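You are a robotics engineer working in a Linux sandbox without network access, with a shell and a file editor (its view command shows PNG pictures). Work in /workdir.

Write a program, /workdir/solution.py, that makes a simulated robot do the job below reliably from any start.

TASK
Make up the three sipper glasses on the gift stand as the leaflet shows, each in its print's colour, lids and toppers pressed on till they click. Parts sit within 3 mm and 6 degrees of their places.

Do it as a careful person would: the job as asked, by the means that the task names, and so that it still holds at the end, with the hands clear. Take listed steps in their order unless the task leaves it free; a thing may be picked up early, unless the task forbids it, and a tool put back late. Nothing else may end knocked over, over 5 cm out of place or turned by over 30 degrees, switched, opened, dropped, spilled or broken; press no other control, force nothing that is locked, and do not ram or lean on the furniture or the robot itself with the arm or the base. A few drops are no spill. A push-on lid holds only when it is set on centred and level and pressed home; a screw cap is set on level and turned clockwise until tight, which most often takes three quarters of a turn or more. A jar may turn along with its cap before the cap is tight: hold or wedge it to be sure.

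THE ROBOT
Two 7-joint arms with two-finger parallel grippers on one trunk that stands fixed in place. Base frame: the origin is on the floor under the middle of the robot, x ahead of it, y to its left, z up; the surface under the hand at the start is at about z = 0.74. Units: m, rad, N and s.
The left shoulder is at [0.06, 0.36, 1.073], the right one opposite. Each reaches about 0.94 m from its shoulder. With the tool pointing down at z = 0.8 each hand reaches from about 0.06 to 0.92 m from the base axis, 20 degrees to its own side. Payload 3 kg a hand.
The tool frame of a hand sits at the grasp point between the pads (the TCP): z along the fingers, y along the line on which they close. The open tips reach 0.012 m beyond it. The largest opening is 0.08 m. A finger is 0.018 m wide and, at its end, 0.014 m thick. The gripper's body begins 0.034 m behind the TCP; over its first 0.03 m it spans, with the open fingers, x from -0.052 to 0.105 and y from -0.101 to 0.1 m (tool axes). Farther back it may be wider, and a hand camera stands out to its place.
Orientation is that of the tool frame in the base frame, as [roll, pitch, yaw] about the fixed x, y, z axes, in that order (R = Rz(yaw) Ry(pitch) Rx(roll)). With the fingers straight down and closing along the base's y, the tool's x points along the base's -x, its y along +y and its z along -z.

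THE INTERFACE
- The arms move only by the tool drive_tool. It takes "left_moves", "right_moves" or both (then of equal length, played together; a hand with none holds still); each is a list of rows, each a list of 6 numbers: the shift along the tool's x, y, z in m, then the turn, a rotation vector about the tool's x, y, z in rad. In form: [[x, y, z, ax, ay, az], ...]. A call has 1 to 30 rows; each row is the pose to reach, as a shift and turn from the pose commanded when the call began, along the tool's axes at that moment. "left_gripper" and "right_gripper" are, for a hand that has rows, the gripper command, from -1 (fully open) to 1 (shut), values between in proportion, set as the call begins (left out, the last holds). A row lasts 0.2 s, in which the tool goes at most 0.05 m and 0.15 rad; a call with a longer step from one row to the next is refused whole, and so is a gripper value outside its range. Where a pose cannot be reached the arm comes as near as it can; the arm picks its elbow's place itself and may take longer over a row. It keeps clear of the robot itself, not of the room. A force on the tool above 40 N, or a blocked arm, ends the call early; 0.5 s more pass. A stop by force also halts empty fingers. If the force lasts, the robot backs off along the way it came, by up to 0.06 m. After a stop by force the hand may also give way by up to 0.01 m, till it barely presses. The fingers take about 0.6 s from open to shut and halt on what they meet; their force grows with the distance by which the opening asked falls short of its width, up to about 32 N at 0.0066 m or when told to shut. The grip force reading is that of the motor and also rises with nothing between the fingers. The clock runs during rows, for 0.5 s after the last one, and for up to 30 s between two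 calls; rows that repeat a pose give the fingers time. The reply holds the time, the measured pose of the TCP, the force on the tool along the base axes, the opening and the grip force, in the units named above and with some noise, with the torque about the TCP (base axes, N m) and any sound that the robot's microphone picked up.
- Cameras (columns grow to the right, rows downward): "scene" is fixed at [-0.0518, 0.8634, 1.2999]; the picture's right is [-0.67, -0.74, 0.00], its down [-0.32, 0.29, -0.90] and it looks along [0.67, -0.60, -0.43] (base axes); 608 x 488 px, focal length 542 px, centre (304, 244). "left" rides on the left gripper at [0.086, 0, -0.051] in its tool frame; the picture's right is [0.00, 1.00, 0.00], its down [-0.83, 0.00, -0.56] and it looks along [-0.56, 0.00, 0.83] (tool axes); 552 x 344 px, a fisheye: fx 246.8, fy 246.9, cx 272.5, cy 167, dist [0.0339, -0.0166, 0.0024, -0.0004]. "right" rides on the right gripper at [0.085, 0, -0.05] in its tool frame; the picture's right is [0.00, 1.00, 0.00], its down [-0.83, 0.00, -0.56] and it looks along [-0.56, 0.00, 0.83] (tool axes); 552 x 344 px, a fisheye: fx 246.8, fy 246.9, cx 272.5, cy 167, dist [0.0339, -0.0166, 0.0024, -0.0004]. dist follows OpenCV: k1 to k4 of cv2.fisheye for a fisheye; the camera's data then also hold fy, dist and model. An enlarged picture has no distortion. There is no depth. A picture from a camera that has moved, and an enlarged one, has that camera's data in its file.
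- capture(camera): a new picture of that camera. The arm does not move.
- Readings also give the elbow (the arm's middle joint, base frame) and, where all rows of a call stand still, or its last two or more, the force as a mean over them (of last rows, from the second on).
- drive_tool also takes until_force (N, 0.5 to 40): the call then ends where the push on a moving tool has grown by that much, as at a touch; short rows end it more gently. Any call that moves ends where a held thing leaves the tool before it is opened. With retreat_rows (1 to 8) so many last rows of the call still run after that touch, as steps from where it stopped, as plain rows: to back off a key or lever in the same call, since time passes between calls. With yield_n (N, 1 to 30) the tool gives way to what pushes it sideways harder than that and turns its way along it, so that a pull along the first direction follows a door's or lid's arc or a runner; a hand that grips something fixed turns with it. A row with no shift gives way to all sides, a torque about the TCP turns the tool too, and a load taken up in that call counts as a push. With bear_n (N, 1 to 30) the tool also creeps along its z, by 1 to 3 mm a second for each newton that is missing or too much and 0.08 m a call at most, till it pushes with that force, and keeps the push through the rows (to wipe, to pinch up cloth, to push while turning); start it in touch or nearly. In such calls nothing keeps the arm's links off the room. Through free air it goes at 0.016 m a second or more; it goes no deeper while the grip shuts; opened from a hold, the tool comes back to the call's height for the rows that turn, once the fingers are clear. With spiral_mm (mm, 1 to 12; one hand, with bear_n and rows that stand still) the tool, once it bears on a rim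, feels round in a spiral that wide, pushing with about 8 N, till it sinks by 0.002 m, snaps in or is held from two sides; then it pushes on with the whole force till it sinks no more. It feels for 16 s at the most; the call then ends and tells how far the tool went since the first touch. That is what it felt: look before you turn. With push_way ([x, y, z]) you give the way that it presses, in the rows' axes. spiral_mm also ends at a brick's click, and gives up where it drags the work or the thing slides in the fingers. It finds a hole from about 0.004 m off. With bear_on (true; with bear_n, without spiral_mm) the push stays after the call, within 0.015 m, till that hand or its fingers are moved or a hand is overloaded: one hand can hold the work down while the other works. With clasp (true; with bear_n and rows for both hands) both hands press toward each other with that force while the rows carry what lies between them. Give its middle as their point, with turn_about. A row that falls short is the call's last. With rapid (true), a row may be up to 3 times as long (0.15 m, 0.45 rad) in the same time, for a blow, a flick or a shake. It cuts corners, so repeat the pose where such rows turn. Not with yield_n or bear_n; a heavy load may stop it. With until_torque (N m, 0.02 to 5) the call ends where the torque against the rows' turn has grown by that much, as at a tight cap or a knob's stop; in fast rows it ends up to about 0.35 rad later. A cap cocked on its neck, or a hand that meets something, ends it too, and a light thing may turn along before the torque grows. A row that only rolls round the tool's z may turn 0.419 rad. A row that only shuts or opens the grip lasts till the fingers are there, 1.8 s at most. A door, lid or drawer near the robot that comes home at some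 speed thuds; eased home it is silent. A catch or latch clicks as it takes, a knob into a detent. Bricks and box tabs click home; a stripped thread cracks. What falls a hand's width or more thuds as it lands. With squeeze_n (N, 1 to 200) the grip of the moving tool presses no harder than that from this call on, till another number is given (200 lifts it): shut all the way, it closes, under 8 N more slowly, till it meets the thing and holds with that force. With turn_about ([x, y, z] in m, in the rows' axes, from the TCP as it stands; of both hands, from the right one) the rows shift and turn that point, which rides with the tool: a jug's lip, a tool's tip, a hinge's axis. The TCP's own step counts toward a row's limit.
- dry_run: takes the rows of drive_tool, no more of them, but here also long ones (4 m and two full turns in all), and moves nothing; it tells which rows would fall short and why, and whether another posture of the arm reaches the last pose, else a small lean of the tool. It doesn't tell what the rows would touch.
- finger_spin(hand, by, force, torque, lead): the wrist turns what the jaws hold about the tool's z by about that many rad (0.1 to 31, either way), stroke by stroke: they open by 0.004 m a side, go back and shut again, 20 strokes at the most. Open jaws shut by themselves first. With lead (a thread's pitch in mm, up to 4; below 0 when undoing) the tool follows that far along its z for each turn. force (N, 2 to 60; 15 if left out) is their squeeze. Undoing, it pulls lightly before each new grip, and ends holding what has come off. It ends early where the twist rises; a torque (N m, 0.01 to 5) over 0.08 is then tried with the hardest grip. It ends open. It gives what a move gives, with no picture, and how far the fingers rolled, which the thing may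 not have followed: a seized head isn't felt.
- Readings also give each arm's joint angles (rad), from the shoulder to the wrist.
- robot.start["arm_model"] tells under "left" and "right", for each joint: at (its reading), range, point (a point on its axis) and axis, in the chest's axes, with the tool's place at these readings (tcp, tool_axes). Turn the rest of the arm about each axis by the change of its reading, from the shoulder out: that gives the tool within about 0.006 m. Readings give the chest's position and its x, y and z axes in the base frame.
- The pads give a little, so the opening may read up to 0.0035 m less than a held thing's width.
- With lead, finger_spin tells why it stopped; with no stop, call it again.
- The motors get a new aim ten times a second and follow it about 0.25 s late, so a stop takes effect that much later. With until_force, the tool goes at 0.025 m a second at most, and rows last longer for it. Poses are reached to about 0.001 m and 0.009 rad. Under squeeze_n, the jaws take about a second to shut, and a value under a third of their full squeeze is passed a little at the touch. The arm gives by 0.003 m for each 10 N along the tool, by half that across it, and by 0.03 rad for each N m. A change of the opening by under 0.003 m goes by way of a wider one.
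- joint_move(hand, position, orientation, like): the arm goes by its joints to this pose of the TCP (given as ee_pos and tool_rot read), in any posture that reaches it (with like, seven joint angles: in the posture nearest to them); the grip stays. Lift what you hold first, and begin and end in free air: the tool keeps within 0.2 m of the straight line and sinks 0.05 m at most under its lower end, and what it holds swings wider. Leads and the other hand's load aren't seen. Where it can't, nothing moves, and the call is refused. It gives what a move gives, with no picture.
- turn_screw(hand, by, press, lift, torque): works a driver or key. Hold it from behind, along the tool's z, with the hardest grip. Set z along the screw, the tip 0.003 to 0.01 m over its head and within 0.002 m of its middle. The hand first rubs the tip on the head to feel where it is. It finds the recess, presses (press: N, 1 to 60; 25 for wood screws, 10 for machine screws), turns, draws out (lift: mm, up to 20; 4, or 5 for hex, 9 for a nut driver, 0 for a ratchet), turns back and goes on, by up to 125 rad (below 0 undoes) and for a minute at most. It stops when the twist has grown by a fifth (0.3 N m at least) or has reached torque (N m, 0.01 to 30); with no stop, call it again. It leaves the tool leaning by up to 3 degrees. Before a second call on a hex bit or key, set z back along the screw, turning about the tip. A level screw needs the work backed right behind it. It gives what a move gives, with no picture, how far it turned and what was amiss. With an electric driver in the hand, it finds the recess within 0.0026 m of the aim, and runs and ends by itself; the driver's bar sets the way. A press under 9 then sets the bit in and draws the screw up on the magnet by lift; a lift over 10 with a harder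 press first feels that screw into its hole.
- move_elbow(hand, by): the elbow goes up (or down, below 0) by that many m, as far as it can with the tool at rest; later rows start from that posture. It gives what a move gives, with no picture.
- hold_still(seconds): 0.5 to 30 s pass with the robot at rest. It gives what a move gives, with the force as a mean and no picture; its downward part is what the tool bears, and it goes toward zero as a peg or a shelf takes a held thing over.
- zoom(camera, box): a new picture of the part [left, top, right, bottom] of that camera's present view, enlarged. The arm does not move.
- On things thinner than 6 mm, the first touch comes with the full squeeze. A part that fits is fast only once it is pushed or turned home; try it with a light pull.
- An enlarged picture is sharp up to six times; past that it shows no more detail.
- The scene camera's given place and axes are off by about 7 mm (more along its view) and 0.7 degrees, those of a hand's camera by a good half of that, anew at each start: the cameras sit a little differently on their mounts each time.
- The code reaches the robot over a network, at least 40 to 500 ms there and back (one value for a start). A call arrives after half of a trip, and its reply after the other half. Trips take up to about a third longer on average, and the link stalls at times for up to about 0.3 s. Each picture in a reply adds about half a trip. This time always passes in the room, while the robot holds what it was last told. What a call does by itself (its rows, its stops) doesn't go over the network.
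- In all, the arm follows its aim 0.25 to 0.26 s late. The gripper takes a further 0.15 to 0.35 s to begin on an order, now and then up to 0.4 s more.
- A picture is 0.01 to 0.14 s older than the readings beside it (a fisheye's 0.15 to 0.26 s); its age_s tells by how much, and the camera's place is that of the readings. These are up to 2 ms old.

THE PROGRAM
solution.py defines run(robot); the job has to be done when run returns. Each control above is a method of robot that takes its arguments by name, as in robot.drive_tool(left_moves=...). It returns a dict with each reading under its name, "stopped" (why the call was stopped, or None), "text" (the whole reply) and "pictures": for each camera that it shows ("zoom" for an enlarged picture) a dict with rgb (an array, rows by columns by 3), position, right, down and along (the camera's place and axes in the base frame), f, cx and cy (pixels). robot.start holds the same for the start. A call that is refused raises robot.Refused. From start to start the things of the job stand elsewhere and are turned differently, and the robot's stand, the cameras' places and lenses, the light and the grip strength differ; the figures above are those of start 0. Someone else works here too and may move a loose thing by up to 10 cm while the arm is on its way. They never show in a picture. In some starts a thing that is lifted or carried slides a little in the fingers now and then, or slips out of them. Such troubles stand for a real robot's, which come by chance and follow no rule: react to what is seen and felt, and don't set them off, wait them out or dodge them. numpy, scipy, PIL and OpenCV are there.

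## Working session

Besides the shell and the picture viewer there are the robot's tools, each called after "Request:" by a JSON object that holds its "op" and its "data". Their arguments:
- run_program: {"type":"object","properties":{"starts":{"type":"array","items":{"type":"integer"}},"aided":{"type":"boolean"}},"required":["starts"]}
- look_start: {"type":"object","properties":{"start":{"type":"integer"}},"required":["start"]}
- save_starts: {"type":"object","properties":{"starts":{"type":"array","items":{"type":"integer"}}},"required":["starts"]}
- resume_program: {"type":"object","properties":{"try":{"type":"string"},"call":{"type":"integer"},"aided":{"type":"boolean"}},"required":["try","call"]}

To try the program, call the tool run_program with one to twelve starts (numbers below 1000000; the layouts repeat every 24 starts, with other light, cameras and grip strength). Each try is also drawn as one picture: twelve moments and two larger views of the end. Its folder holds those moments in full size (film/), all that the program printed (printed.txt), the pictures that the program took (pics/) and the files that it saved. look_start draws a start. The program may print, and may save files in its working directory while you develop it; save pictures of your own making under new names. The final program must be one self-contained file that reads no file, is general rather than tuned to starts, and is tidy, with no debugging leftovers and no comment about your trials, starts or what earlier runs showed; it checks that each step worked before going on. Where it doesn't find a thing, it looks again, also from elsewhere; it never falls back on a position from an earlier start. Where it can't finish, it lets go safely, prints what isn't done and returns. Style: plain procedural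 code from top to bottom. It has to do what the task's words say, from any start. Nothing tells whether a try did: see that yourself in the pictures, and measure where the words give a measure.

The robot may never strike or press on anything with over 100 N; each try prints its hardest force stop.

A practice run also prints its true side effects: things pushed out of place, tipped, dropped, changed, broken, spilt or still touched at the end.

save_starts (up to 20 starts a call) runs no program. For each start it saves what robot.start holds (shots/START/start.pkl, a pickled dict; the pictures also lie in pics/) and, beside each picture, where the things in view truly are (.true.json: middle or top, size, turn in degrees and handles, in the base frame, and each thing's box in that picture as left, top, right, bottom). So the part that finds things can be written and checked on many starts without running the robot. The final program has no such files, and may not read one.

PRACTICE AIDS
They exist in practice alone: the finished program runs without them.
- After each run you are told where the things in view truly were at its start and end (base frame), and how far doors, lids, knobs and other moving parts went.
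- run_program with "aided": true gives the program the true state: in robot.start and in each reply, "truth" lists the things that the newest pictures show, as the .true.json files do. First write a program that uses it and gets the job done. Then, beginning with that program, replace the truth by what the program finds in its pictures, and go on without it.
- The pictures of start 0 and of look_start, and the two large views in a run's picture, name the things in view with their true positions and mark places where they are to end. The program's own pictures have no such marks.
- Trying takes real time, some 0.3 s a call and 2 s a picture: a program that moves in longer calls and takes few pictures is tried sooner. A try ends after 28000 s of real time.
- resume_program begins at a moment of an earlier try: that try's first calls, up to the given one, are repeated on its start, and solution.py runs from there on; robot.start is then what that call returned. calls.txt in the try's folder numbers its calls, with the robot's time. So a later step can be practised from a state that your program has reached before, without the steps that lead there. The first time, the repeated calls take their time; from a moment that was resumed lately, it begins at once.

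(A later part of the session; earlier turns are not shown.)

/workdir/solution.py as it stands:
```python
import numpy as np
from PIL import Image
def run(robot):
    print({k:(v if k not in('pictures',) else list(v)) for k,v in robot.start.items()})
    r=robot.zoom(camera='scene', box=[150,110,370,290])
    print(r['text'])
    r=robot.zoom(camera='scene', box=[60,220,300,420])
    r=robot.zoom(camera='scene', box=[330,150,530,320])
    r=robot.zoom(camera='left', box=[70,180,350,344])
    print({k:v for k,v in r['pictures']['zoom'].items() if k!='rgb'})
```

```bash
cd /workdir; cat > /tmp/m.py <<'E'
import pickle, numpy as np, json
from PIL import Image
for g in range(3):
    ims=[]
    for s in range(4*g,4*g+4):
        d=pickle.load(open(f'shots/{s}/start.pkl','rb'))
        ims.append(d['pictures']['scene']['rgb'])
    Image.fromarray(np.vstack([np.hstack(ims[:2]),np.hstack(ims[2:])])).save(f'/tmp/g{g}.png')
for s in range(12):
    th={}
    for c in ['scene','left','right']:
        for t in json.load(open(f'shots/{s}/pics/000_{c}.true.json'))['things']:
            th[(t['name'],tuple(t['centre']))]=t
    d=pickle.load(open(f'shots/{s}/start.pkl','rb'))
    print('---',s,len(th),d['left_ee_pos'],d['right_ee_pos'],d['pictures']['scene']['position'],d['pictures']['scene']['along'],d['chest position'])
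    for k in sorted(th):
        t=th[k]; print('  ',t['name'],t['centre'],t['size'],t['yaw'],t['tilt'],t['foot_top_z'])
E
python3 /tmp/m.py
```

```text
--- 0 16 [0.6331, 0.2556, 0.989] [0.6451, -0.234, 1.0476] [-0.0518  0.8634  1.2999] [ 0.6719 -0.6044 -0.428 ] [-0.0001, -0.0001, 1.073]
   gift stand [0.61, 0.184, 0.749] [0.25, 0.092, 0.019] -92.0 0 [0.74, 0.759]
   pink glass boot [0.876, 0.575, 0.751] [0.057, 0.057, 0.022] -132.0 0 [0.74, 0.762]
   pink sipper lid [0.512, 0.107, 0.749] [0.053, 0.053, 0.018] 73.0 0 [0.74, 0.758]
   pink straw [0.553, -0.165, 0.815] [0.008, 0.008, 0.132] 3.0 0 [0.749, 0.881]
   pink straw topper [0.497, -0.142, 0.752] [0.027, 0.027, 0.018] 45.0 72 [0.734, 0.771]
   purple glass boot [0.514, 0.532, 0.76] [0.057, 0.057, 0.022] -149.0 0 [0.749, 0.771]
   purple sipper lid [0.439, 0.024, 0.749] [0.053, 0.053, 0.018] 77.0 0 [0.74, 0.758]
   purple straw [0.732, -0.156, 0.815] [0.008, 0.008, 0.132] 3.0 0 [0.749, 0.881]
   purple straw topper [0.559, 0.016, 0.758] [0.027, 0.027, 0.018] 54.0 0 [0.749, 0.767]
   sipper glass [0.633, 0.629, 0.783] [0.05, 0.05, 0.086] 149.0 0 [0.74, 0.826]
   sipper glass [0.666, 0.5, 0.792] [0.05, 0.05, 0.086] -128.0 0 [0.749, 0.835]
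   sipper glass [0.743, 0.273, 0.783] [0.05, 0.05, 0.086] -153.0 0 [0.74, 0.826]
   yellow glass boot [0.463, 0.351, 0.757] [0.057, 0.057, 0.022] -117.0 14 [0.737, 0.777]
   yellow sipper lid [0.693, -0.255, 0.749] [0.053, 0.053, 0.018] 171.0 0 [0.74, 0.758]
   yellow straw [0.642, -0.161, 0.815] [0.008, 0.008, 0.132] 3.0 0 [0.749, 0.881]
   yellow straw topper [0.516, -0.185, 0.758] [0.027, 0.027, 0.018] 111.0 0 [0.749, 0.767]
--- 1 16 [0.5012, 0.1324, 1.0053] [0.4867, -0.2962, 0.9994] [-0.1838  1.1246  1.3341] [ 0.5868 -0.7206 -0.3692] [-0.0001, -0.0001, 1.0731]
   gift stand [0.705, 0.213, 0.749] [0.25, 0.092, 0.019] -94.0 0 [0.74, 0.759]
   pink glass boot [0.652, 0.511, 0.76] [0.057, 0.057, 0.022] -79.0 0 [0.749, 0.771]
   pink sipper lid [0.577, -0.262, 0.749] [0.053, 0.053, 0.018] -122.0 0 [0.74, 0.758]
   pink straw [0.606, -0.175, 0.815] [0.008, 0.008, 0.132] 0.0 0 [0.749, 0.881]
   pink straw topper [0.845, -0.087, 0.749] [0.027, 0.027, 0.018] -28.0 0 [0.74, 0.758]
   purple glass boot [0.715, 0.387, 0.758] [0.057, 0.057, 0.022] 95.0 17 [0.738, 0.778]
   purple sipper lid [0.659, -0.02, 0.758] [0.053, 0.053, 0.018] -112.0 0 [0.749, 0.767]
   purple straw [0.786, -0.175, 0.815] [0.008, 0.008, 0.132] 0.0 0 [0.749, 0.881]
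   purple straw topper [0.867, 0.101, 0.749] [0.027, 0.027, 0.018] 155.0 0 [0.74, 0.758]
   sipper glass [0.565, 0.309, 0.783] [0.05, 0.05, 0.086] 173.0 0 [0.74, 0.826]
   sipper glass [0.597, 0.626, 0.783] [0.05, 0.05, 0.086] -12.0 0 [0.74, 0.826]
   sipper glass [0.805, 0.278, 0.783] [0.05, 0.05, 0.086] 76.0 0 [0.74, 0.826]
   yellow glass boot [0.575, 0.107, 0.751] [0.057, 0.057, 0.022] 2.0 0 [0.74, 0.762]
   yellow sipper lid [0.751, -0.263, 0.749] [0.053, 0.053, 0.018] -42.0 0 [0.74, 0.758]
   yellow straw [0.696, -0.175, 0.815] [0.008, 0.008, 0.132] 0.0 0 [0.749, 0.881]
   yellow straw topper [0.535, -0.008, 0.749] [0.027, 0.027, 0.018] -55.0 0 [0.74, 0.758]
--- 2 16 [0.5469, 0.2022, 1.0237] [0.5476, -0.2456, 0.9824] [0.3999 1.1039 1.1995] [ 0.2548 -0.8908 -0.3762] [0.0, -0.0001, 1.073]
   gift stand [0.716, 0.192, 0.749] [0.25, 0.092, 0.019] -5.0 0 [0.74, 0.759]
   pink glass boot [0.818, 0.326, 0.751] [0.057, 0.057, 0.022] 105.0 0 [0.74, 0.762]
   pink sipper lid [0.532, 0.202, 0.749] [0.053, 0.053, 0.018] -147.0 0 [0.74, 0.758]
   pink straw [0.606, -0.175, 0.815] [0.008, 0.008, 0.132] 0.0 0 [0.749, 0.881]
   pink straw topper [0.844, -0.099, 0.749] [0.027, 0.027, 0.018] -24.0 0 [0.74, 0.758]
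   purple glass boot [0.802, 0.611, 0.751] [0.057, 0.057, 0.022] 83.0 0 [0.74, 0.762]
   purple sipper lid [0.733, -0.347, 0.749] [0.053, 0.053, 0.018] 24.0 0 [0.74, 0.758]
   purple straw [0.786, -0.175, 0.815] [0.008, 0.008, 0.132] 0.0 0 [0.749, 0.881]
   purple straw topper [0.856, -0.226, 0.749] [0.027, 0.027, 0.018] 68.0 0 [0.74, 0.758]
   sipper glass [0.53, 0.348, 0.783] [0.05, 0.05, 0.086] 72.0 0 [0.74, 0.826]
   sipper glass [0.581, 0.626, 0.783] [0.05, 0.05, 0.086] -78.0 0 [0.74, 0.826]
   sipper glass [0.7, 0.497, 0.792] [0.05, 0.05, 0.086] -172.0 0 [0.749, 0.835]
   yellow glass boot [0.83, 0.451, 0.76] [0.057, 0.057, 0.022] 82.0 0 [0.749, 0.771]
   yellow sipper lid [0.772, 0.016, 0.756] [0.053, 0.053, 0.018] 117.0 24 [0.734, 0.778]
   yellow straw [0.696, -0.175, 0.815] [0.008, 0.008, 0.132] 0.0 0 [0.749, 0.881]
   yellow straw topper [0.556, -0.233, 0.749] [0.027, 0.027, 0.018] -84.0 0 [0.74, 0.758]
--- 3 16 [0.5861, 0.2286, 0.9885] [0.4914, -0.2952, 1.0069] [0.5506 1.3661 1.3133] [ 0.1432 -0.9249 -0.3523] [0.0, 0.0001, 1.0731]
   gift stand [0.785, 0.153, 0.749] [0.25, 0.092, 0.019] 104.0 0 [0.74, 0.759]
   pink glass boot [0.839, 0.435, 0.76] [0.057, 0.057, 0.022] 35.0 0 [0.749, 0.771]
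   pink sipper lid [0.661, -0.083, 0.758] [0.053, 0.053, 0.018] 32.0 0 [0.749, 0.767]
   pink straw [0.656, -0.225, 0.815] [0.008, 0.008, 0.132] 0.0 0 [0.749, 0.881]
   pink straw topper [0.683, -0.32, 0.749] [0.027, 0.027, 0.018] 17.0 0 [0.74, 0.758]
   purple glass boot [0.584, 0.44, 0.755] [0.057, 0.057, 0.022] 174.0 10 [0.739, 0.772]
   purple sipper lid [0.621, 0.08, 0.749] [0.053, 0.053, 0.018] -77.0 0 [0.74, 0.758]
   purple straw [0.836, -0.225, 0.815] [0.008, 0.008, 0.132] 0.0 0 [0.749, 0.881]
   purple straw topper [0.586, -0.186, 0.749] [0.027, 0.027, 0.018] -101.0 0 [0.74, 0.758]
   sipper glass [0.647, 0.559, 0.783] [0.05, 0.05, 0.086] 4.0 0 [0.74, 0.826]
   sipper glass [0.745, 0.471, 0.792] [0.05, 0.05, 0.086] -30.0 0 [0.749, 0.835]
   sipper glass [0.828, 0.576, 0.783] [0.05, 0.05, 0.086] 29.0 0 [0.74, 0.826]
   yellow glass boot [0.63, 0.306, 0.758] [0.057, 0.057, 0.022] 171.0 16 [0.738, 0.778]
   yellow sipper lid [0.795, -0.36, 0.749] [0.053, 0.053, 0.018] -167.0 0 [0.74, 0.758]
   yellow straw [0.746, -0.225, 0.815] [0.008, 0.008, 0.132] 0.0 0 [0.749, 0.881]
   yellow straw topper [0.688, -0.017, 0.749] [0.027, 0.027, 0.018] 83.0 0 [0.74, 0.758]
--- 4 16 [0.5535, 0.1073, 1.0792] [0.5495, -0.3365, 0.9917] [-0.024   1.2733  1.3572] [ 0.4813 -0.7859 -0.3882] [0.0001, -0.0001, 1.073]
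   gift stand [0.614, 0.17, 0.749] [0.25, 0.092, 0.019] 104.0 0 [0.74, 0.759]
   pink glass boot [0.748, 0.22, 0.751] [0.057, 0.057, 0.022] -30.0 0 [0.74, 0.762]
   pink sipper lid [0.582, -0.277, 0.749] [0.053, 0.053, 0.018] -161.0 0 [0.74, 0.758]
   pink straw [0.506, -0.175, 0.815] [0.008, 0.008, 0.132] 0.0 0 [0.749, 0.881]
   pink straw topper [0.47, 0.155, 0.749] [0.027, 0.027, 0.018] 5.0 0 [0.74, 0.758]
   purple glass boot [0.761, 0.606, 0.751] [0.057, 0.057, 0.022] -147.0 0 [0.74, 0.762]
   purple sipper lid [0.594, -0.065, 0.758] [0.053, 0.053, 0.018] 124.0 0 [0.749, 0.767]
   purple straw [0.686, -0.175, 0.815] [0.008, 0.008, 0.132] 0.0 0 [0.749, 0.881]
   purple straw topper [0.441, 0.27, 0.749] [0.027, 0.027, 0.018] 172.0 0 [0.74, 0.758]
   sipper glass [0.535, 0.545, 0.792] [0.05, 0.05, 0.086] 176.0 0 [0.749, 0.835]
   sipper glass [0.541, 0.63, 0.783] [0.05, 0.05, 0.086] 150.0 0 [0.74, 0.826]
   sipper glass [0.689, 0.474, 0.792] [0.05, 0.05, 0.086] -113.0 0 [0.749, 0.835]
   yellow glass boot [0.631, 0.355, 0.758] [0.057, 0.057, 0.022] -174.0 15 [0.739, 0.776]
   yellow sipper lid [0.779, -0.302, 0.749] [0.053, 0.053, 0.018] 177.0 0 [0.74, 0.758]
   yellow straw [0.596, -0.175, 0.815] [0.008, 0.008, 0.132] 0.0 0 [0.749, 0.881]
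   yellow straw topper [0.466, -0.19, 0.758] [0.027, 0.027, 0.018] 117.0 0 [0.749, 0.767]
--- 5 16 [0.5311, 0.2131, 1.0605] [0.6026, -0.3357, 1.019] [0.2716 1.406  1.3545] [ 0.1774 -0.9054 -0.3857] [-0.0, -0.0, 1.0729]
   gift stand [0.4, 0.213, 0.749] [0.25, 0.092, 0.019] 83.0 0 [0.74, 0.759]
   pink glass boot [0.513, 0.122, 0.751] [0.057, 0.057, 0.022] -74.0 0 [0.74, 0.762]
   pink sipper lid [0.629, 0.123, 0.749] [0.053, 0.053, 0.018] -92.0 0 [0.74, 0.758]
   pink straw [0.406, -0.175, 0.815] [0.008, 0.008, 0.132] 0.0 0 [0.749, 0.881]
   pink straw topper [0.332, 0.005, 0.749] [0.027, 0.027, 0.018] 90.0 0 [0.74, 0.758]
   purple glass boot [0.565, 0.618, 0.758] [0.057, 0.057, 0.022] 3.0 16 [0.739, 0.777]
   purple sipper lid [0.624, 0.026, 0.754] [0.053, 0.053, 0.018] -97.0 16 [0.737, 0.77]
   purple straw [0.586, -0.175, 0.815] [0.008, 0.008, 0.132] 0.0 0 [0.749, 0.881]
   purple straw topper [0.645, -0.059, 0.749] [0.027, 0.027, 0.018] -2.0 0 [0.74, 0.758]
   sipper glass [0.428, 0.588, 0.792] [0.05, 0.05, 0.086] -157.0 0 [0.749, 0.835]
   sipper glass [0.693, 0.582, 0.783] [0.05, 0.05, 0.086] -33.0 0 [0.74, 0.826]
   sipper glass [0.703, 0.494, 0.765] [0.05, 0.05, 0.086] 95.0 90 [0.73, 0.799]
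   yellow glass boot [0.571, 0.298, 0.751] [0.057, 0.057, 0.022] 95.0 0 [0.74, 0.762]
   yellow sipper lid [0.473, -0.334, 0.749] [0.053, 0.053, 0.018] -9.0 0 [0.74, 0.758]
   yellow straw [0.496, -0.175, 0.815] [0.008, 0.008, 0.132] 0.0 0 [0.749, 0.881]
   yellow straw topper [0.645, -0.119, 0.753] [0.027, 0.027, 0.018] -92.0 90 [0.737, 0.77]
--- 6 16 [0.5681, 0.1393, 1.0444] [0.5732, -0.2446, 1.0464] [0.1991 0.97   1.2334] [ 0.3834 -0.8152 -0.4341] [0.0001, -0.0002, 1.073]
   gift stand [0.622, 0.183, 0.749] [0.25, 0.092, 0.019] 93.0 0 [0.74, 0.759]
   pink glass boot [0.473, 0.516, 0.758] [0.057, 0.057, 0.022] 52.0 17 [0.736, 0.781]
   pink sipper lid [0.458, 0.031, 0.75] [0.053, 0.053, 0.018] -24.0 3 [0.739, 0.761]
   pink straw [0.506, -0.175, 0.815] [0.008, 0.008, 0.132] 0.0 0 [0.749, 0.881]
   pink straw topper [0.65, -0.113, 0.758] [0.027, 0.027, 0.018] -134.0 0 [0.749, 0.767]
   purple glass boot [0.598, 0.367, 0.759] [0.057, 0.057, 0.022] 120.0 18 [0.736, 0.781]
   purple sipper lid [0.719, 0.178, 0.749] [0.053, 0.053, 0.018] -170.0 0 [0.74, 0.758]
   purple straw [0.686, -0.175, 0.815] [0.008, 0.008, 0.132] 0.0 0 [0.749, 0.881]
   purple straw topper [0.626, -0.3, 0.749] [0.027, 0.027, 0.018] -144.0 0 [0.74, 0.758]
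   sipper glass [0.461, 0.23, 0.783] [0.05, 0.05, 0.086] -100.0 0 [0.74, 0.826]
   sipper glass [0.653, 0.518, 0.792] [0.05, 0.05, 0.086] -71.0 0 [0.749, 0.835]
   sipper glass [0.74, 0.507, 0.792] [0.05, 0.05, 0.086] -101.0 0 [0.749, 0.835]
   yellow glass boot [0.48, 0.421, 0.759] [0.057, 0.057, 0.022] 96.0 17 [0.739, 0.778]
   yellow sipper lid [0.475, 0.119, 0.749] [0.053, 0.053, 0.018] -70.0 0 [0.74, 0.758]
   yellow straw [0.596, -0.175, 0.815] [0.008, 0.008, 0.132] 0.0 0 [0.749, 0.881]
   yellow straw topper [0.727, -0.188, 0.758] [0.027, 0.027, 0.018] -9.0 0 [0.749, 0.767]
--- 7 16 [0.6553, 0.2288, 1.0818] [0.5033, -0.3201, 1.0032] [0.3549 0.9879 1.2457] [ 0.397  -0.7854 -0.4749] [-0.0, -0.0, 1.0729]
   gift stand [0.817, 0.185, 0.749] [0.25, 0.092, 0.019] -98.0 0 [0.74, 0.759]
   pink glass boot [0.566, 0.249, 0.751] [0.057, 0.057, 0.022] -7.0 0 [0.74, 0.762]
   pink sipper lid [0.669, 0.005, 0.758] [0.053, 0.053, 0.018] 122.0 0 [0.749, 0.767]
   pink straw [0.606, -0.175, 0.815] [0.008, 0.008, 0.132] 0.0 0 [0.749, 0.881]
   pink straw topper [0.825, -0.062, 0.758] [0.027, 0.027, 0.018] -147.0 0 [0.749, 0.767]
   purple glass boot [0.904, 0.541, 0.751] [0.057, 0.057, 0.022] 0.0 0 [0.74, 0.762]
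   purple sipper lid [0.55, -0.028, 0.755] [0.053, 0.053, 0.018] -49.0 19 [0.734, 0.776]
   purple straw [0.786, -0.175, 0.815] [0.008, 0.008, 0.132] 0.0 0 [0.749, 0.881]
   purple straw topper [0.612, -0.119, 0.758] [0.027, 0.027, 0.018] -88.0 0 [0.749, 0.767]
   sipper glass [0.578, 0.608, 0.783] [0.05, 0.05, 0.086] 174.0 0 [0.74, 0.826]
   sipper glass [0.617, 0.472, 0.792] [0.05, 0.05, 0.086] -117.0 0 [0.749, 0.835]
   sipper glass [0.702, 0.3, 0.765] [0.05, 0.05, 0.086] 4.0 90 [0.735, 0.794]
   yellow glass boot [0.601, 0.349, 0.757] [0.057, 0.057, 0.022] -77.0 13 [0.738, 0.775]
   yellow sipper lid [0.587, 0.077, 0.749] [0.053, 0.053, 0.018] -174.0 0 [0.74, 0.758]
   yellow straw [0.696, -0.175, 0.815] [0.008, 0.008, 0.132] 0.0 0 [0.749, 0.881]
   yellow straw topper [0.68, -0.331, 0.749] [0.027, 0.027, 0.018] 127.0 0 [0.74, 0.758]
--- 8 16 [0.6387, 0.1839, 1.0105] [0.6345, -0.2541, 1.0046] [0.2108 0.9734 1.1165] [ 0.4691 -0.8259 -0.3128] [0.0, -0.0001, 1.0729]
   gift stand [0.723, 0.165, 0.749] [0.25, 0.092, 0.019] -63.0 0 [0.74, 0.759]
   pink glass boot [0.77, 0.562, 0.758] [0.057, 0.057, 0.022] 164.0 17 [0.738, 0.779]
   pink sipper lid [0.534, -0.048, 0.749] [0.053, 0.053, 0.018] -5.0 0 [0.74, 0.758]
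   pink straw [0.606, -0.175, 0.815] [0.008, 0.008, 0.132] 0.0 0 [0.749, 0.881]
   pink straw topper [0.863, -0.065, 0.749] [0.027, 0.027, 0.018] -20.0 0 [0.74, 0.758]
   purple glass boot [0.94, 0.415, 0.751] [0.057, 0.057, 0.022] 149.0 0 [0.74, 0.762]
   purple sipper lid [0.713, -0.129, 0.758] [0.053, 0.053, 0.018] 0.0 0 [0.749, 0.767]
   purple straw [0.786, -0.175, 0.815] [0.008, 0.008, 0.132] 0.0 0 [0.749, 0.881]
   purple straw topper [0.586, 0.104, 0.749] [0.027, 0.027, 0.018] -113.0 0 [0.74, 0.758]
   sipper glass [0.512, 0.59, 0.783] [0.05, 0.05, 0.086] -32.0 0 [0.74, 0.826]
   sipper glass [0.584, 0.414, 0.792] [0.05, 0.05, 0.086] -156.0 0 [0.749, 0.835]
   sipper glass [0.67, 0.34, 0.783] [0.05, 0.05, 0.086] -91.0 0 [0.74, 0.826]
   yellow glass boot [0.747, 0.391, 0.76] [0.057, 0.057, 0.022] 111.0 0 [0.749, 0.771]
   yellow sipper lid [0.632, -0.255, 0.749] [0.053, 0.053, 0.018] -58.0 0 [0.74, 0.758]
   yellow straw [0.696, -0.175, 0.815] [0.008, 0.008, 0.132] 0.0 0 [0.749, 0.881]
   yellow straw topper [0.851, 0.052, 0.749] [0.027, 0.027, 0.018] -180.0 0 [0.74, 0.758]
--- 9 16 [0.479, 0.0762, 0.9913] [0.4812, -0.269, 1.0641] [ 0.0362 -0.5719  1.2812] [ 0.6229  0.6299 -0.4639] [-0.0, -0.0, 1.0731]
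   gift stand [0.616, 0.085, 0.749] [0.25, 0.092, 0.019] -90.0 0 [0.74, 0.759]
   pink glass boot [0.737, 0.202, 0.751] [0.057, 0.057, 0.022] -117.0 0 [0.74, 0.762]
   pink sipper lid [0.733, 0.105, 0.749] [0.053, 0.053, 0.018] -44.0 0 [0.74, 0.758]
   pink straw [0.48, -0.31, 0.815] [0.008, 0.008, 0.132] -1.0 0 [0.749, 0.881]
   pink straw topper [0.78, -0.271, 0.749] [0.027, 0.027, 0.018] 67.0 0 [0.74, 0.758]
   purple glass boot [0.745, 0.471, 0.756] [0.057, 0.057, 0.022] -72.0 11 [0.738, 0.774]
   purple sipper lid [0.518, 0.169, 0.749] [0.053, 0.053, 0.018] -171.0 0 [0.74, 0.758]
   purple straw [0.66, -0.313, 0.815] [0.008, 0.008, 0.132] -1.0 0 [0.749, 0.881]
   purple straw topper [0.599, -0.271, 0.758] [0.027, 0.027, 0.018] -10.0 0 [0.749, 0.767]
   sipper glass [0.436, 0.188, 0.783] [0.05, 0.05, 0.086] 77.0 0 [0.74, 0.826]
   sipper glass [0.489, 0.528, 0.765] [0.05, 0.05, 0.086] 174.0 90 [0.73, 0.799]
   sipper glass [0.588, 0.534, 0.765] [0.05, 0.05, 0.086] 180.0 90 [0.73, 0.799]
   yellow glass boot [0.495, 0.064, 0.751] [0.057, 0.057, 0.022] 114.0 0 [0.74, 0.762]
   yellow sipper lid [0.658, -0.129, 0.758] [0.053, 0.053, 0.018] 147.0 0 [0.749, 0.767]
   yellow straw [0.57, -0.312, 0.815] [0.008, 0.008, 0.132] -1.0 0 [0.749, 0.881]
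   yellow straw topper [0.471, -0.087, 0.749] [0.027, 0.027, 0.018] 45.0 0 [0.74, 0.758]
--- 10 16 [0.6067, 0.1644, 1.021] [0.5716, -0.3723, 1.0706] [0.0495 1.2295 1.3226] [ 0.4762 -0.8033 -0.3576] [-0.0, -0.0001, 1.0731]
   gift stand [0.599, 0.18, 0.749] [0.25, 0.092, 0.019] 117.0 0 [0.74, 0.759]
   pink glass boot [0.852, 0.409, 0.751] [0.057, 0.057, 0.022] 159.0 0 [0.74, 0.762]
   pink sipper lid [0.776, -0.273, 0.749] [0.053, 0.053, 0.018] 159.0 0 [0.74, 0.758]
   pink straw [0.618, -0.176, 0.815] [0.008, 0.008, 0.132] 4.0 0 [0.749, 0.881]
   pink straw topper [0.803, 0.01, 0.758] [0.027, 0.027, 0.018] 18.0 0 [0.749, 0.767]
   purple glass boot [0.547, 0.381, 0.76] [0.057, 0.057, 0.022] 103.0 0 [0.749, 0.771]
   purple sipper lid [0.797, 0.1, 0.749] [0.053, 0.053, 0.018] 77.0 0 [0.74, 0.758]
   purple straw [0.797, -0.165, 0.815] [0.008, 0.008, 0.132] 4.0 0 [0.749, 0.881]
   purple straw topper [0.726, 0.066, 0.749] [0.027, 0.027, 0.018] 118.0 180 [0.74, 0.758]
   sipper glass [0.576, 0.579, 0.783] [0.05, 0.05, 0.086] 7.0 0 [0.74, 0.826]
   sipper glass [0.629, 0.463, 0.792] [0.05, 0.05, 0.086] 26.0 0 [0.749, 0.835]
   sipper glass [0.659, 0.594, 0.783] [0.05, 0.05, 0.086] 96.0 0 [0.74, 0.826]
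   yellow glass boot [0.757, 0.232, 0.751] [0.057, 0.057, 0.022] -120.0 0 [0.74, 0.762]
   yellow sipper lid [0.591, -0.09, 0.758] [0.053, 0.053, 0.018] 93.0 0 [0.749, 0.767]
   yellow straw [0.708, -0.171, 0.815] [0.008, 0.008, 0.132] 4.0 0 [0.749, 0.881]
   yellow straw topper [0.665, -0.312, 0.749] [0.027, 0.027, 0.018] 18.0 0 [0.74, 0.758]
--- 11 16 [0.6168, 0.1913, 0.9883] [0.56, -0.3693, 1.0035] [-0.0092  0.8864  1.1312] [ 0.6467 -0.7155 -0.2643] [-0.0002, 0.0002, 1.073]
   gift stand [0.511, 0.202, 0.749] [0.25, 0.092, 0.019] 104.0 0 [0.74, 0.759]
   pink glass boot [0.622, 0.403, 0.758] [0.057, 0.057, 0.022] 149.0 15 [0.737, 0.778]
   pink sipper lid [0.443, -0.288, 0.749] [0.053, 0.053, 0.018] 173.0 0 [0.74, 0.758]
   pink straw [0.36, -0.173, 0.815] [0.008, 0.008, 0.132] 0.0 0 [0.749, 0.881]
   pink straw topper [0.766, -0.111, 0.749] [0.027, 0.027, 0.018] 178.0 0 [0.74, 0.758]
   purple glass boot [0.379, 0.155, 0.751] [0.057, 0.057, 0.022] 76.0 0 [0.74, 0.762]
   purple sipper lid [0.388, 0.249, 0.749] [0.053, 0.053, 0.018] -178.0 0 [0.74, 0.758]
   purple straw [0.54, -0.172, 0.815] [0.008, 0.008, 0.132] 0.0 0 [0.749, 0.881]
   purple straw topper [0.548, -0.074, 0.758] [0.027, 0.027, 0.018] 71.0 0 [0.749, 0.767]
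   sipper glass [0.374, 0.336, 0.783] [0.05, 0.05, 0.086] -28.0 0 [0.74, 0.826]
   sipper glass [0.63, 0.249, 0.783] [0.05, 0.05, 0.086] -81.0 0 [0.74, 0.826]
   sipper glass [0.793, 0.478, 0.783] [0.05, 0.05, 0.086] -109.0 0 [0.74, 0.826]
   yellow glass boot [0.382, 0.068, 0.751] [0.057, 0.057, 0.022] 160.0 0 [0.74, 0.762]
   yellow sipper lid [0.647, 0.142, 0.749] [0.053, 0.053, 0.018] 12.0 0 [0.74, 0.758]
   yellow straw [0.45, -0.172, 0.815] [0.008, 0.008, 0.132] 0.0 0 [0.749, 0.881]
   yellow straw topper [0.644, -0.003, 0.749] [0.027, 0.027, 0.018] 108.0 0 [0.74, 0.758]
```

View /tmp/g0.png

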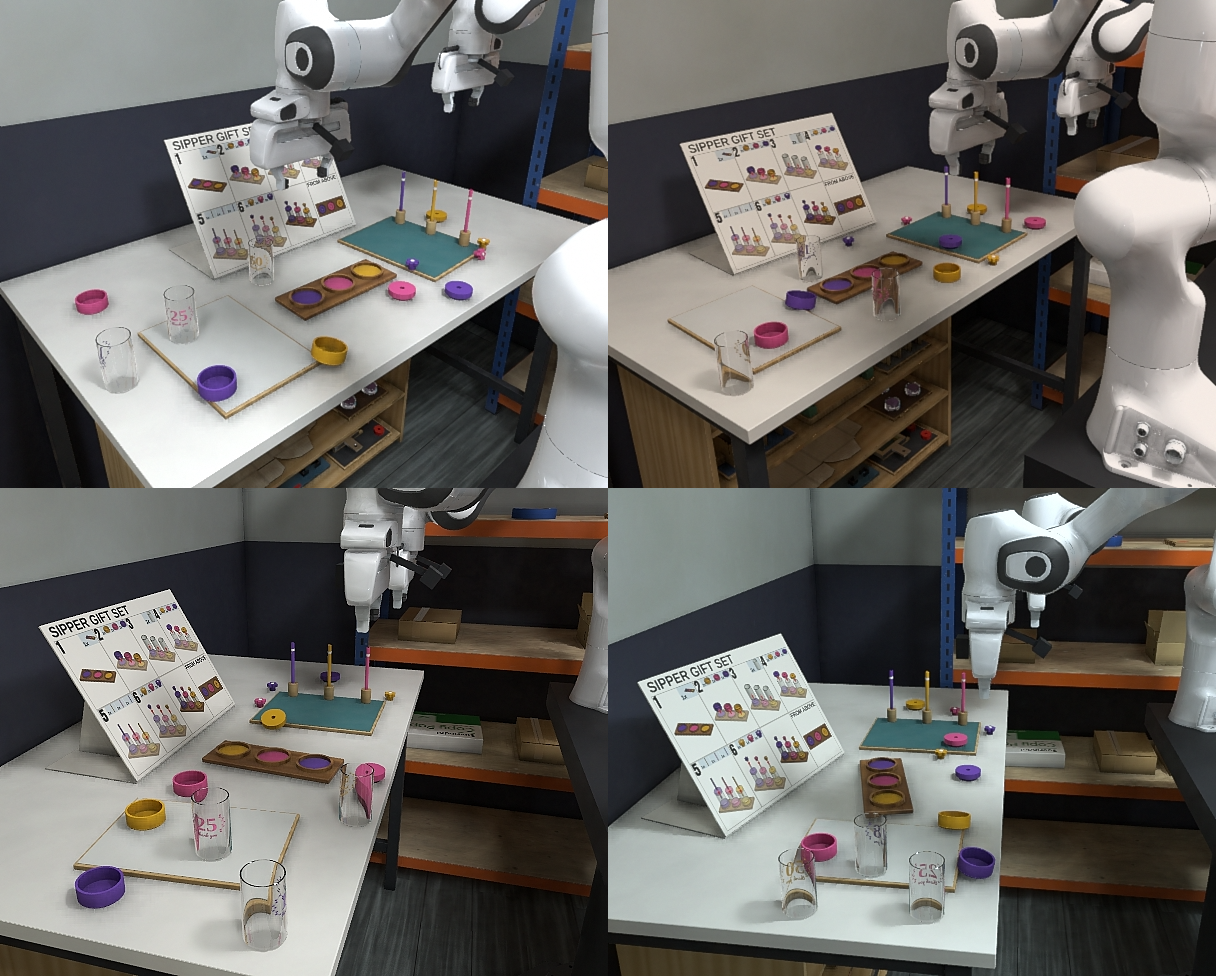

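View /tmp/g1.png

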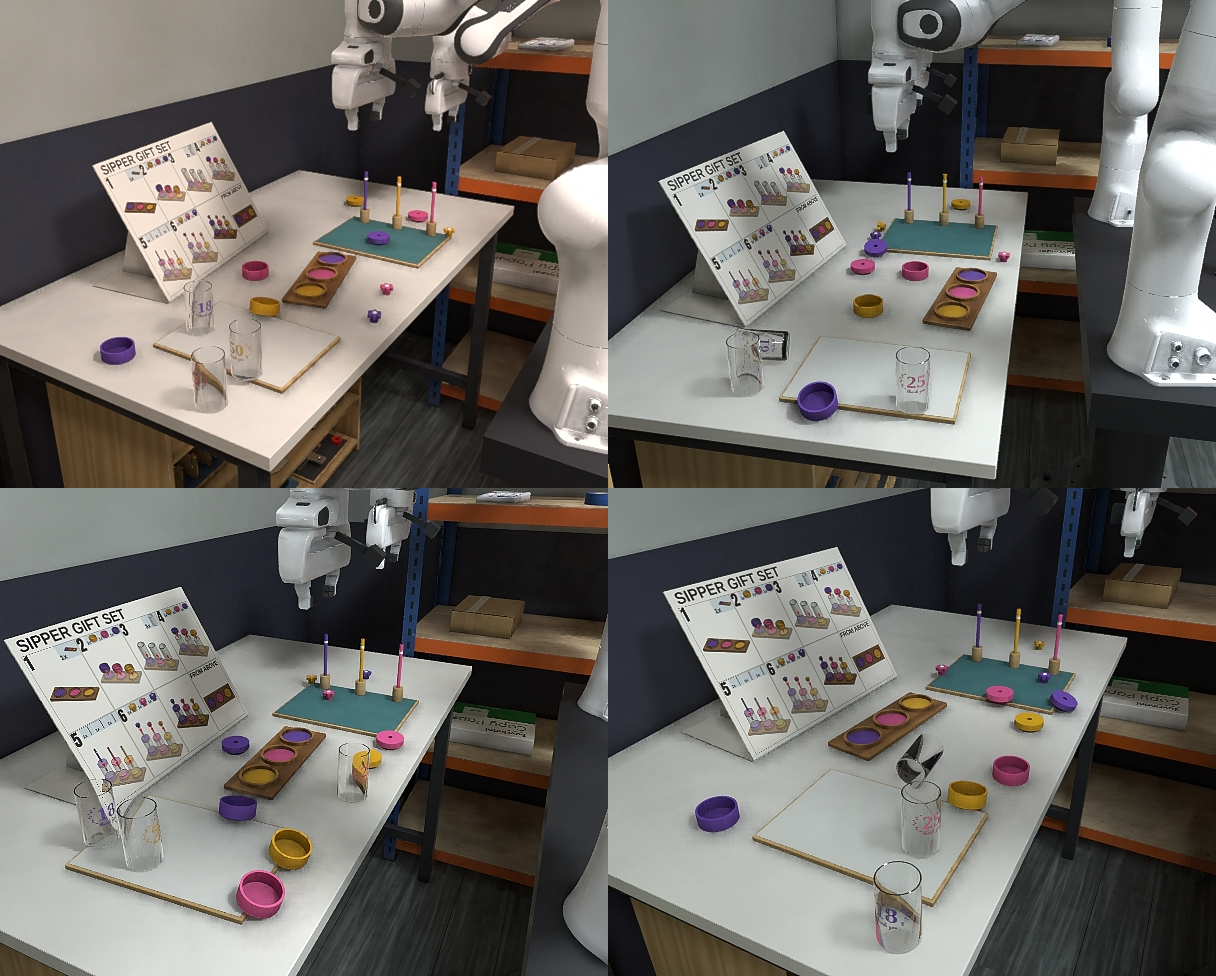

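View /tmp/g2.png

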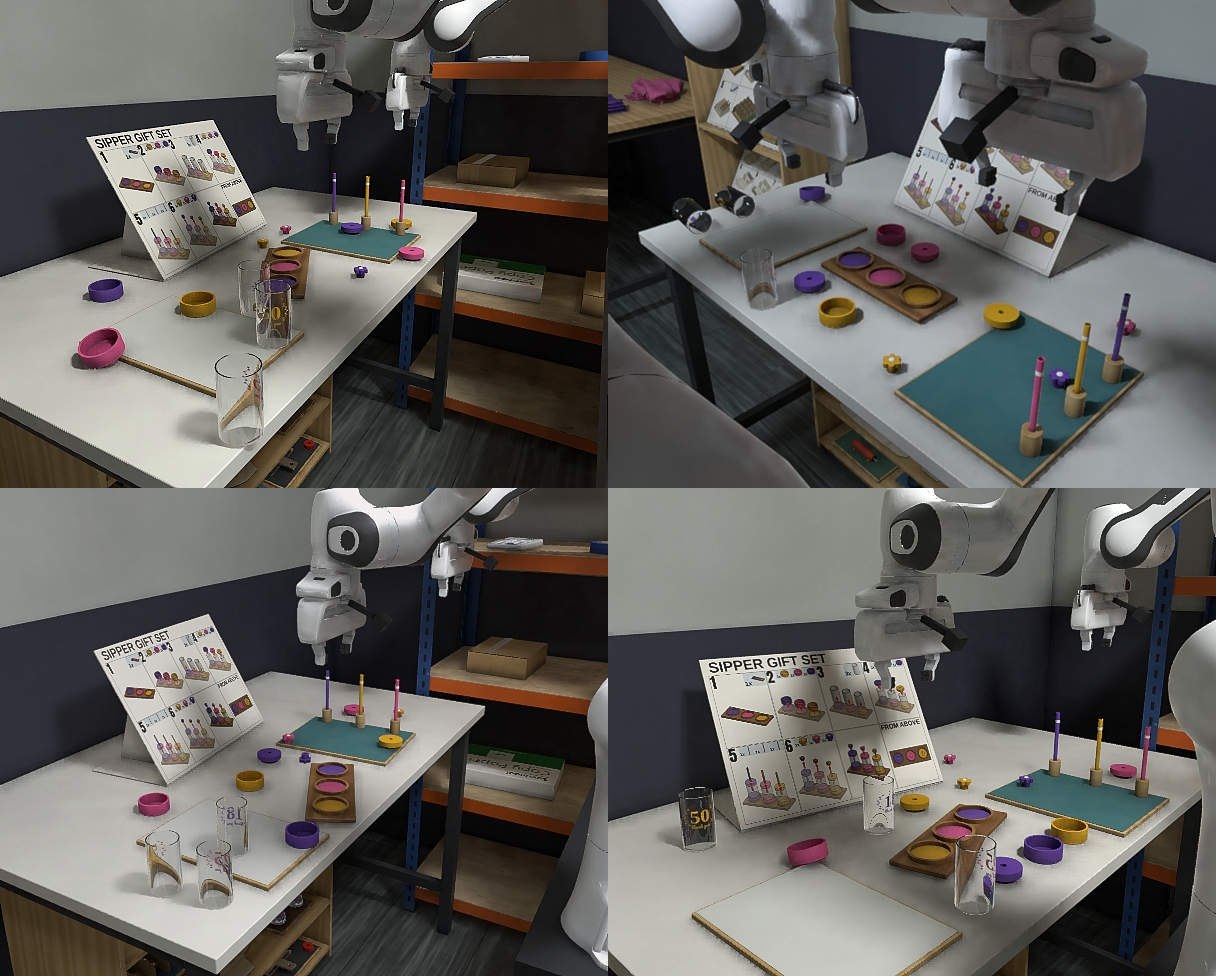

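```bash
cd /workdir; mkdir -p dev; cat > dev/base0.py <<'E'
import time, pickle
import numpy as np, cv2
from scipy.spatial.transform import Rotation as Rot
S={}
def pose(r,h):
    return np.array(r[h+'_ee_pos']), Rot.from_euler('xyz',r[h+'_tool_rot']).as_matrix()
def tool(yaw=0,pitch=0):
    # yaw 0: camera toward the robot
    return Rot.from_euler('z',yaw,degrees=True).as_matrix()@np.diag([-1.,1,-1])@Rot.from_euler('y',pitch,degrees=True).as_matrix()
def init(robot):
    S['robot']=robot; S['r']=robot.start
    for h in('left','right'): S[h]=pose(robot.start,h)
def go(h,p,R=None,step=0.04,hold=0,**kw):
    p0,R0=S[h]
    if R is None: R=R0
    p=np.array(p,float)
    d=R0.T@(p-p0); w=Rot.from_matrix(R0.T@R).as_rotvec()
    n=int(max(1,np.ceil(np.linalg.norm(d)/step),np.ceil(np.linalg.norm(w)/0.14)))
    rows=[list(np.r_[d,w]*(i+1)/n) for i in range(n)]
    rows+=[rows[-1]]*hold
    if 'grip' in kw: kw[h+'_gripper']=kw.pop('grip')
    t=time.time()
    r=S['robot'].drive_tool(**{h+'_moves':rows},**kw)
    S['r']=r
    pm,Rm=pose(r,h)
    S[h]=(pm,Rm) if r['stopped'] else (p,R)
    print(h,'go',p.round(4),'err',((pm-p)*1000).round(1),np.degrees(Rot.from_matrix(R.T@Rm).as_rotvec()).round(2),'F',r[h+'_ft_force'],'gap',r[h+'_finger_gap'],r[h+'_gripper_force'],'stop',r['stopped'],list(r['pictures']),'t %.1f'%(time.time()-t),'clk',r['clock'])
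    return r
def things(r,name): return [t for t in r['truth'] if t['name']==name]
E
cat dev/base0.py > solution.py; cat >> solution.py <<'E'
def run(robot):
    init(robot)
    for b in ([70,115,170,200],[140,110,240,195],[90,190,190,275],[170,160,270,245]):
        robot.zoom(camera='scene',box=b)
    r=go('left',[0.78,0.22,0.98],tool(0,-25))
    print(r['text']); print(list(r))
    r=robot.capture(camera='left')
    print(r['text'])
    r=robot.zoom(camera='left',box=[172,60,372,260])
    print(r['text'])
    r=go('left',[0.7,0.22,0.98],tool(0,0))
    r=robot.dry_run(left_moves=[[-0.1,0,0,0,0,0],[-0.2,0,0,0,0,0],[-0.3,0,0,0,0,0]])
    print(r)
    r=robot.hold_still(seconds=0.5)
    print(r['text'])
    print(dir(robot))
E
```

```text
(no output)
```

Request:
{"op": "run_program", "data": {"starts": [1]}}

```text
start 1: the program ran to its end; ended at 8 s after 10 calls; force stops 0; side effects: none; picture: runs/004_start1/film.png
truly, at the start (base frame, m): gift stand middle [0.705, 0.213, 0.749], turned -94.0 degrees; purple glass boot middle [0.715, 0.387, 0.758], turned 95.0 degrees; sipper glass middle [0.805, 0.278, 0.783], turned 76.0 degrees; purple straw middle [0.786, -0.175, 0.815], turned 0.0 degrees; pink glass boot middle [0.652, 0.511, 0.76], turned -79.0 degrees; sipper glass middle [0.565, 0.309, 0.783], turned 173.0 degrees; pink straw middle [0.606, -0.175, 0.815], turned 0.0 degrees; yellow glass boot middle [0.575, 0.107, 0.751], turned 2.0 degrees; sipper glass middle [0.597, 0.626, 0.783], turned -12.0 degrees; yellow straw middle [0.696, -0.175, 0.815], turned 0.0 degrees; purple sipper lid middle [0.659, -0.02, 0.758], turned -112.0 degrees; purple straw topper middle [0.867, 0.101, 0.749], turned 155.0 degrees; pink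 sipper lid middle [0.577, -0.262, 0.749], turned -122.0 degrees; pink straw topper middle [0.845, -0.087, 0.749], turned -28.0 degrees; yellow sipper lid middle [0.751, -0.263, 0.749], turned -42.0 degrees; yellow straw topper middle [0.535, -0.008, 0.749], turned -55.0 degrees
truly, at the end (base frame, m): gift stand middle [0.705, 0.213, 0.749], turned -94.0 degrees; purple glass boot middle [0.715, 0.387, 0.758], turned 95.0 degrees; sipper glass middle [0.805, 0.278, 0.783], turned 76.0 degrees; purple straw middle [0.786, -0.175, 0.815], turned 0.0 degrees; pink glass boot middle [0.652, 0.511, 0.76], turned -79.0 degrees; sipper glass middle [0.565, 0.309, 0.783], turned 173.0 degrees; pink straw middle [0.606, -0.175, 0.815], turned 0.0 degrees; yellow glass boot middle [0.575, 0.107, 0.751], turned 2.0 degrees; sipper glass middle [0.597, 0.626, 0.783], turned -12.0 degrees; yellow straw middle [0.696, -0.175, 0.815], turned 0.0 degrees; purple sipper lid middle [0.659, -0.02, 0.758], turned -112.0 degrees; purple straw topper middle [0.867, 0.101, 0.749], turned 155.0 degrees; pink sipper lid middle [0.577, -0.262, 0.749], turned -122.0 degrees; pink straw topper middle [0.845, -0.087, 0.749], turned -28.0 degrees; yellow sipper lid middle [0.751, -0.263, 0.749], turned -42.0 degrees; yellow straw topper middle [0.535, -0.008, 0.749], turned -55.0 degrees
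 0.0798
right_gripper_force: 0.0
right_joint angles: [0.07, -0.251, 0.079, 2.548, 0.026, 0.845, 0.129]
right_elbow: [0.0601, -0.3505, 1.3999]
left joints allow a turn about the tool's z of: [4.363, -2.443]
chest position: [-0.0003, -0.0003, 1.0731]
chest axes: [[1.0, 0.0, 0.0002], [0.0, 1.0, 0.0002], [-0.0002, -0.0002, 1.0]]
['stopped', 'text', 'clock', 'left_ee_pos', 'left_tool_rot', 'left_ft_force', 'left_torque', 'left_finger_gap', 'left_gripper_force', 'left_joint angles', 'left_elbow', 'right_ee_pos', 'right_tool_rot', 'right_ft_force', 'right_torque', 'right_finger_gap', 'right_gripper_force', 'right_joint angles', 'right_elbow', "left joints allow a turn about the tool's z of", 'chest position', 'chest axes', 'pictures']
taken
2.46 times; it has an f, cx and cy of its own
left go [0.7  0.22 0.98] err [-0.3 -0.9  1.2] [-0.09 -0.4   0.21] F [0.8, 0.7, 0.6] gap 0.08 0.0 stop None [] t 1.1 clk 6.4
{'stopped': None, 'text': 'left hand would fall short: row 2, 3 (row 2: the arm is stretched; short by 0.055 m and 0.0 rad; no clear posture reaches the last pose from here)', 'left hand would fall short': 'row 2, 3 (row 2: the arm is stretched; short by 0.055 m and 0.0 rad; no clear posture reaches the last pose from here)', 'pictures': {}}
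clock: 8.0
left_ee_pos: [0.7006, 0.22, 0.9811]
left_tool_rot: [-3.138, 0.0, 3.138]
left_ft_force: [0.3, 0.5, -0.7]
left_mean force: [-0.09, -0.28, 0.03]
left_torque: [-0.04, 0.04, -0.04]
left_finger_gap: 0.08
left_gripper_force: 0.1
left_joint angles: [0.164, 0.41, 0.056, 1.744, -0.023, 0.988, 0.225]
left_elbow: [0.2605, 0.3231, 1.3298]
right_ee_pos: [0.4867, -0.2962, 0.9994]
right_tool_rot: [3.141, 0.0, -3.141]
right_ft_force: [-0.5, 1.5, 0.2]
right_mean force: [-0.14, 0.12, -0.1]
right_torque: [0.0, 0.03, 0.02]
right_finger_gap: 0.0798
right_gripper_force: 0.0
right_joint angles: [0.07, -0.251, 0.079, 2.546, 0.026, 0.845, 0.129]
right_elbow: [0.0601, -0.3505, 1.3999]
chest position: [-0.0001, -0.0001, 1.0731]
chest axes: [[1.0, 0.0, 0.0], [0.0, 1.0, 0.0], [0.0, 0.0, 1.0]]
['Refused', '__class__', '__delattr__', '__dict__', '__dir__', '__doc__', '__eq__', '__firstlineno__', '__format__', '__ge__', '__getattr__', '__getattribute__', '__getstate__', '__gt__', '__hash__', '__init__', '__init_subclass__', '__le__', '__lt__', '__module__', '__ne__', '__new__', '__reduce__', '__reduce_ex__', '__repr__', '__setattr__', '__sizeof__', '__static_attributes__', '__str__', '__subclasshook__', '__weakref__', '_answer', '_n', 'start']
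```

```bash
cd /workdir; head -12 runs/004_start1/printed.txt; cat runs/004_start1/calls.txt; ls runs/004_start1/pics; cat > dev/mont.py <<'E'
import sys, numpy as np
from PIL import Image
def mont(ims,cols,out,scale=1):
    ims=[np.array(Image.open(i).convert('RGB')) if isinstance(i,str) else i for i in ims]
    h=max(i.shape[0] for i in ims); w=max(i.shape[1] for i in ims)
    rows=-(-len(ims)//cols)
    M=np.zeros((rows*h,cols*w,3),np.uint8)
    for k,i in enumerate(ims): M[k//cols*h:k//cols*h+i.shape[0],k%cols*w:k%cols*w+i.shape[1]]=i
    im=Image.fromarray(M)
    if scale!=1: im=im.resize((int(im.width*scale),int(im.height*scale)),Image.LANCZOS)
    im.save(out)
if __name__=='__main__':
    mont(sys.argv[4:],int(sys.argv[2]),sys.argv[1],float(sys.argv[3]))
E
python3 dev/mont.py /tmp/a.png 2 1 runs/004_start1/pics/00[1-4]_zoom.png;python3 dev/mont.py /tmp/b.png 2 1 runs/004_start1/pics/00[5-9]_*.png
```

```text
left go [0.78 0.22 0.98] err [ 1.2  0.6 -0.6] [ 0.17  0.19 -0.08] F [0.1, -0.8, 0.1] gap 0.08 0.0 stop None [] t 1.8 clk 4.0
clock: 4.0
left_ee_pos: [0.7812, 0.2206, 0.9794]
left_tool_rot: [-3.138, 0.433, -3.14]
left_ft_force: [0.1, -0.8, 0.1]
left_torque: [0.02, 0.03, 0.0]
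left_finger_gap: 0.08
left_gripper_force: 0.0
left_joint angles: [0.211, 0.489, -0.019, 1.773, -0.159, 0.459, 0.326]
left_elbow: [0.2811, 0.3152, 1.3141]
right_ee_pos: [0.4865, -0.2964, 0.9994]
right_tool_rot: [3.141, 0.0, -3.141]
1 0.1 s zoom
2 0.7 s zoom
3 1.1 s zoom
4 1.5 s zoom
5 4.0 s drive_tool
6 4.3 s capture
7 4.7 s zoom
8 6.4 s drive_tool
9 6.8 s dry_run
10 8.0 s hold_still
000_left.json
000_left.png
000_right.json
000_right.png
000_scene.json
000_scene.png
001_zoom.json
001_zoom.png
002_zoom.json
002_zoom.png
003_zoom.json
003_zoom.png
004_zoom.json
004_zoom.png
006_left.json
006_left.png
007_zoom.json
007_zoom.png
```

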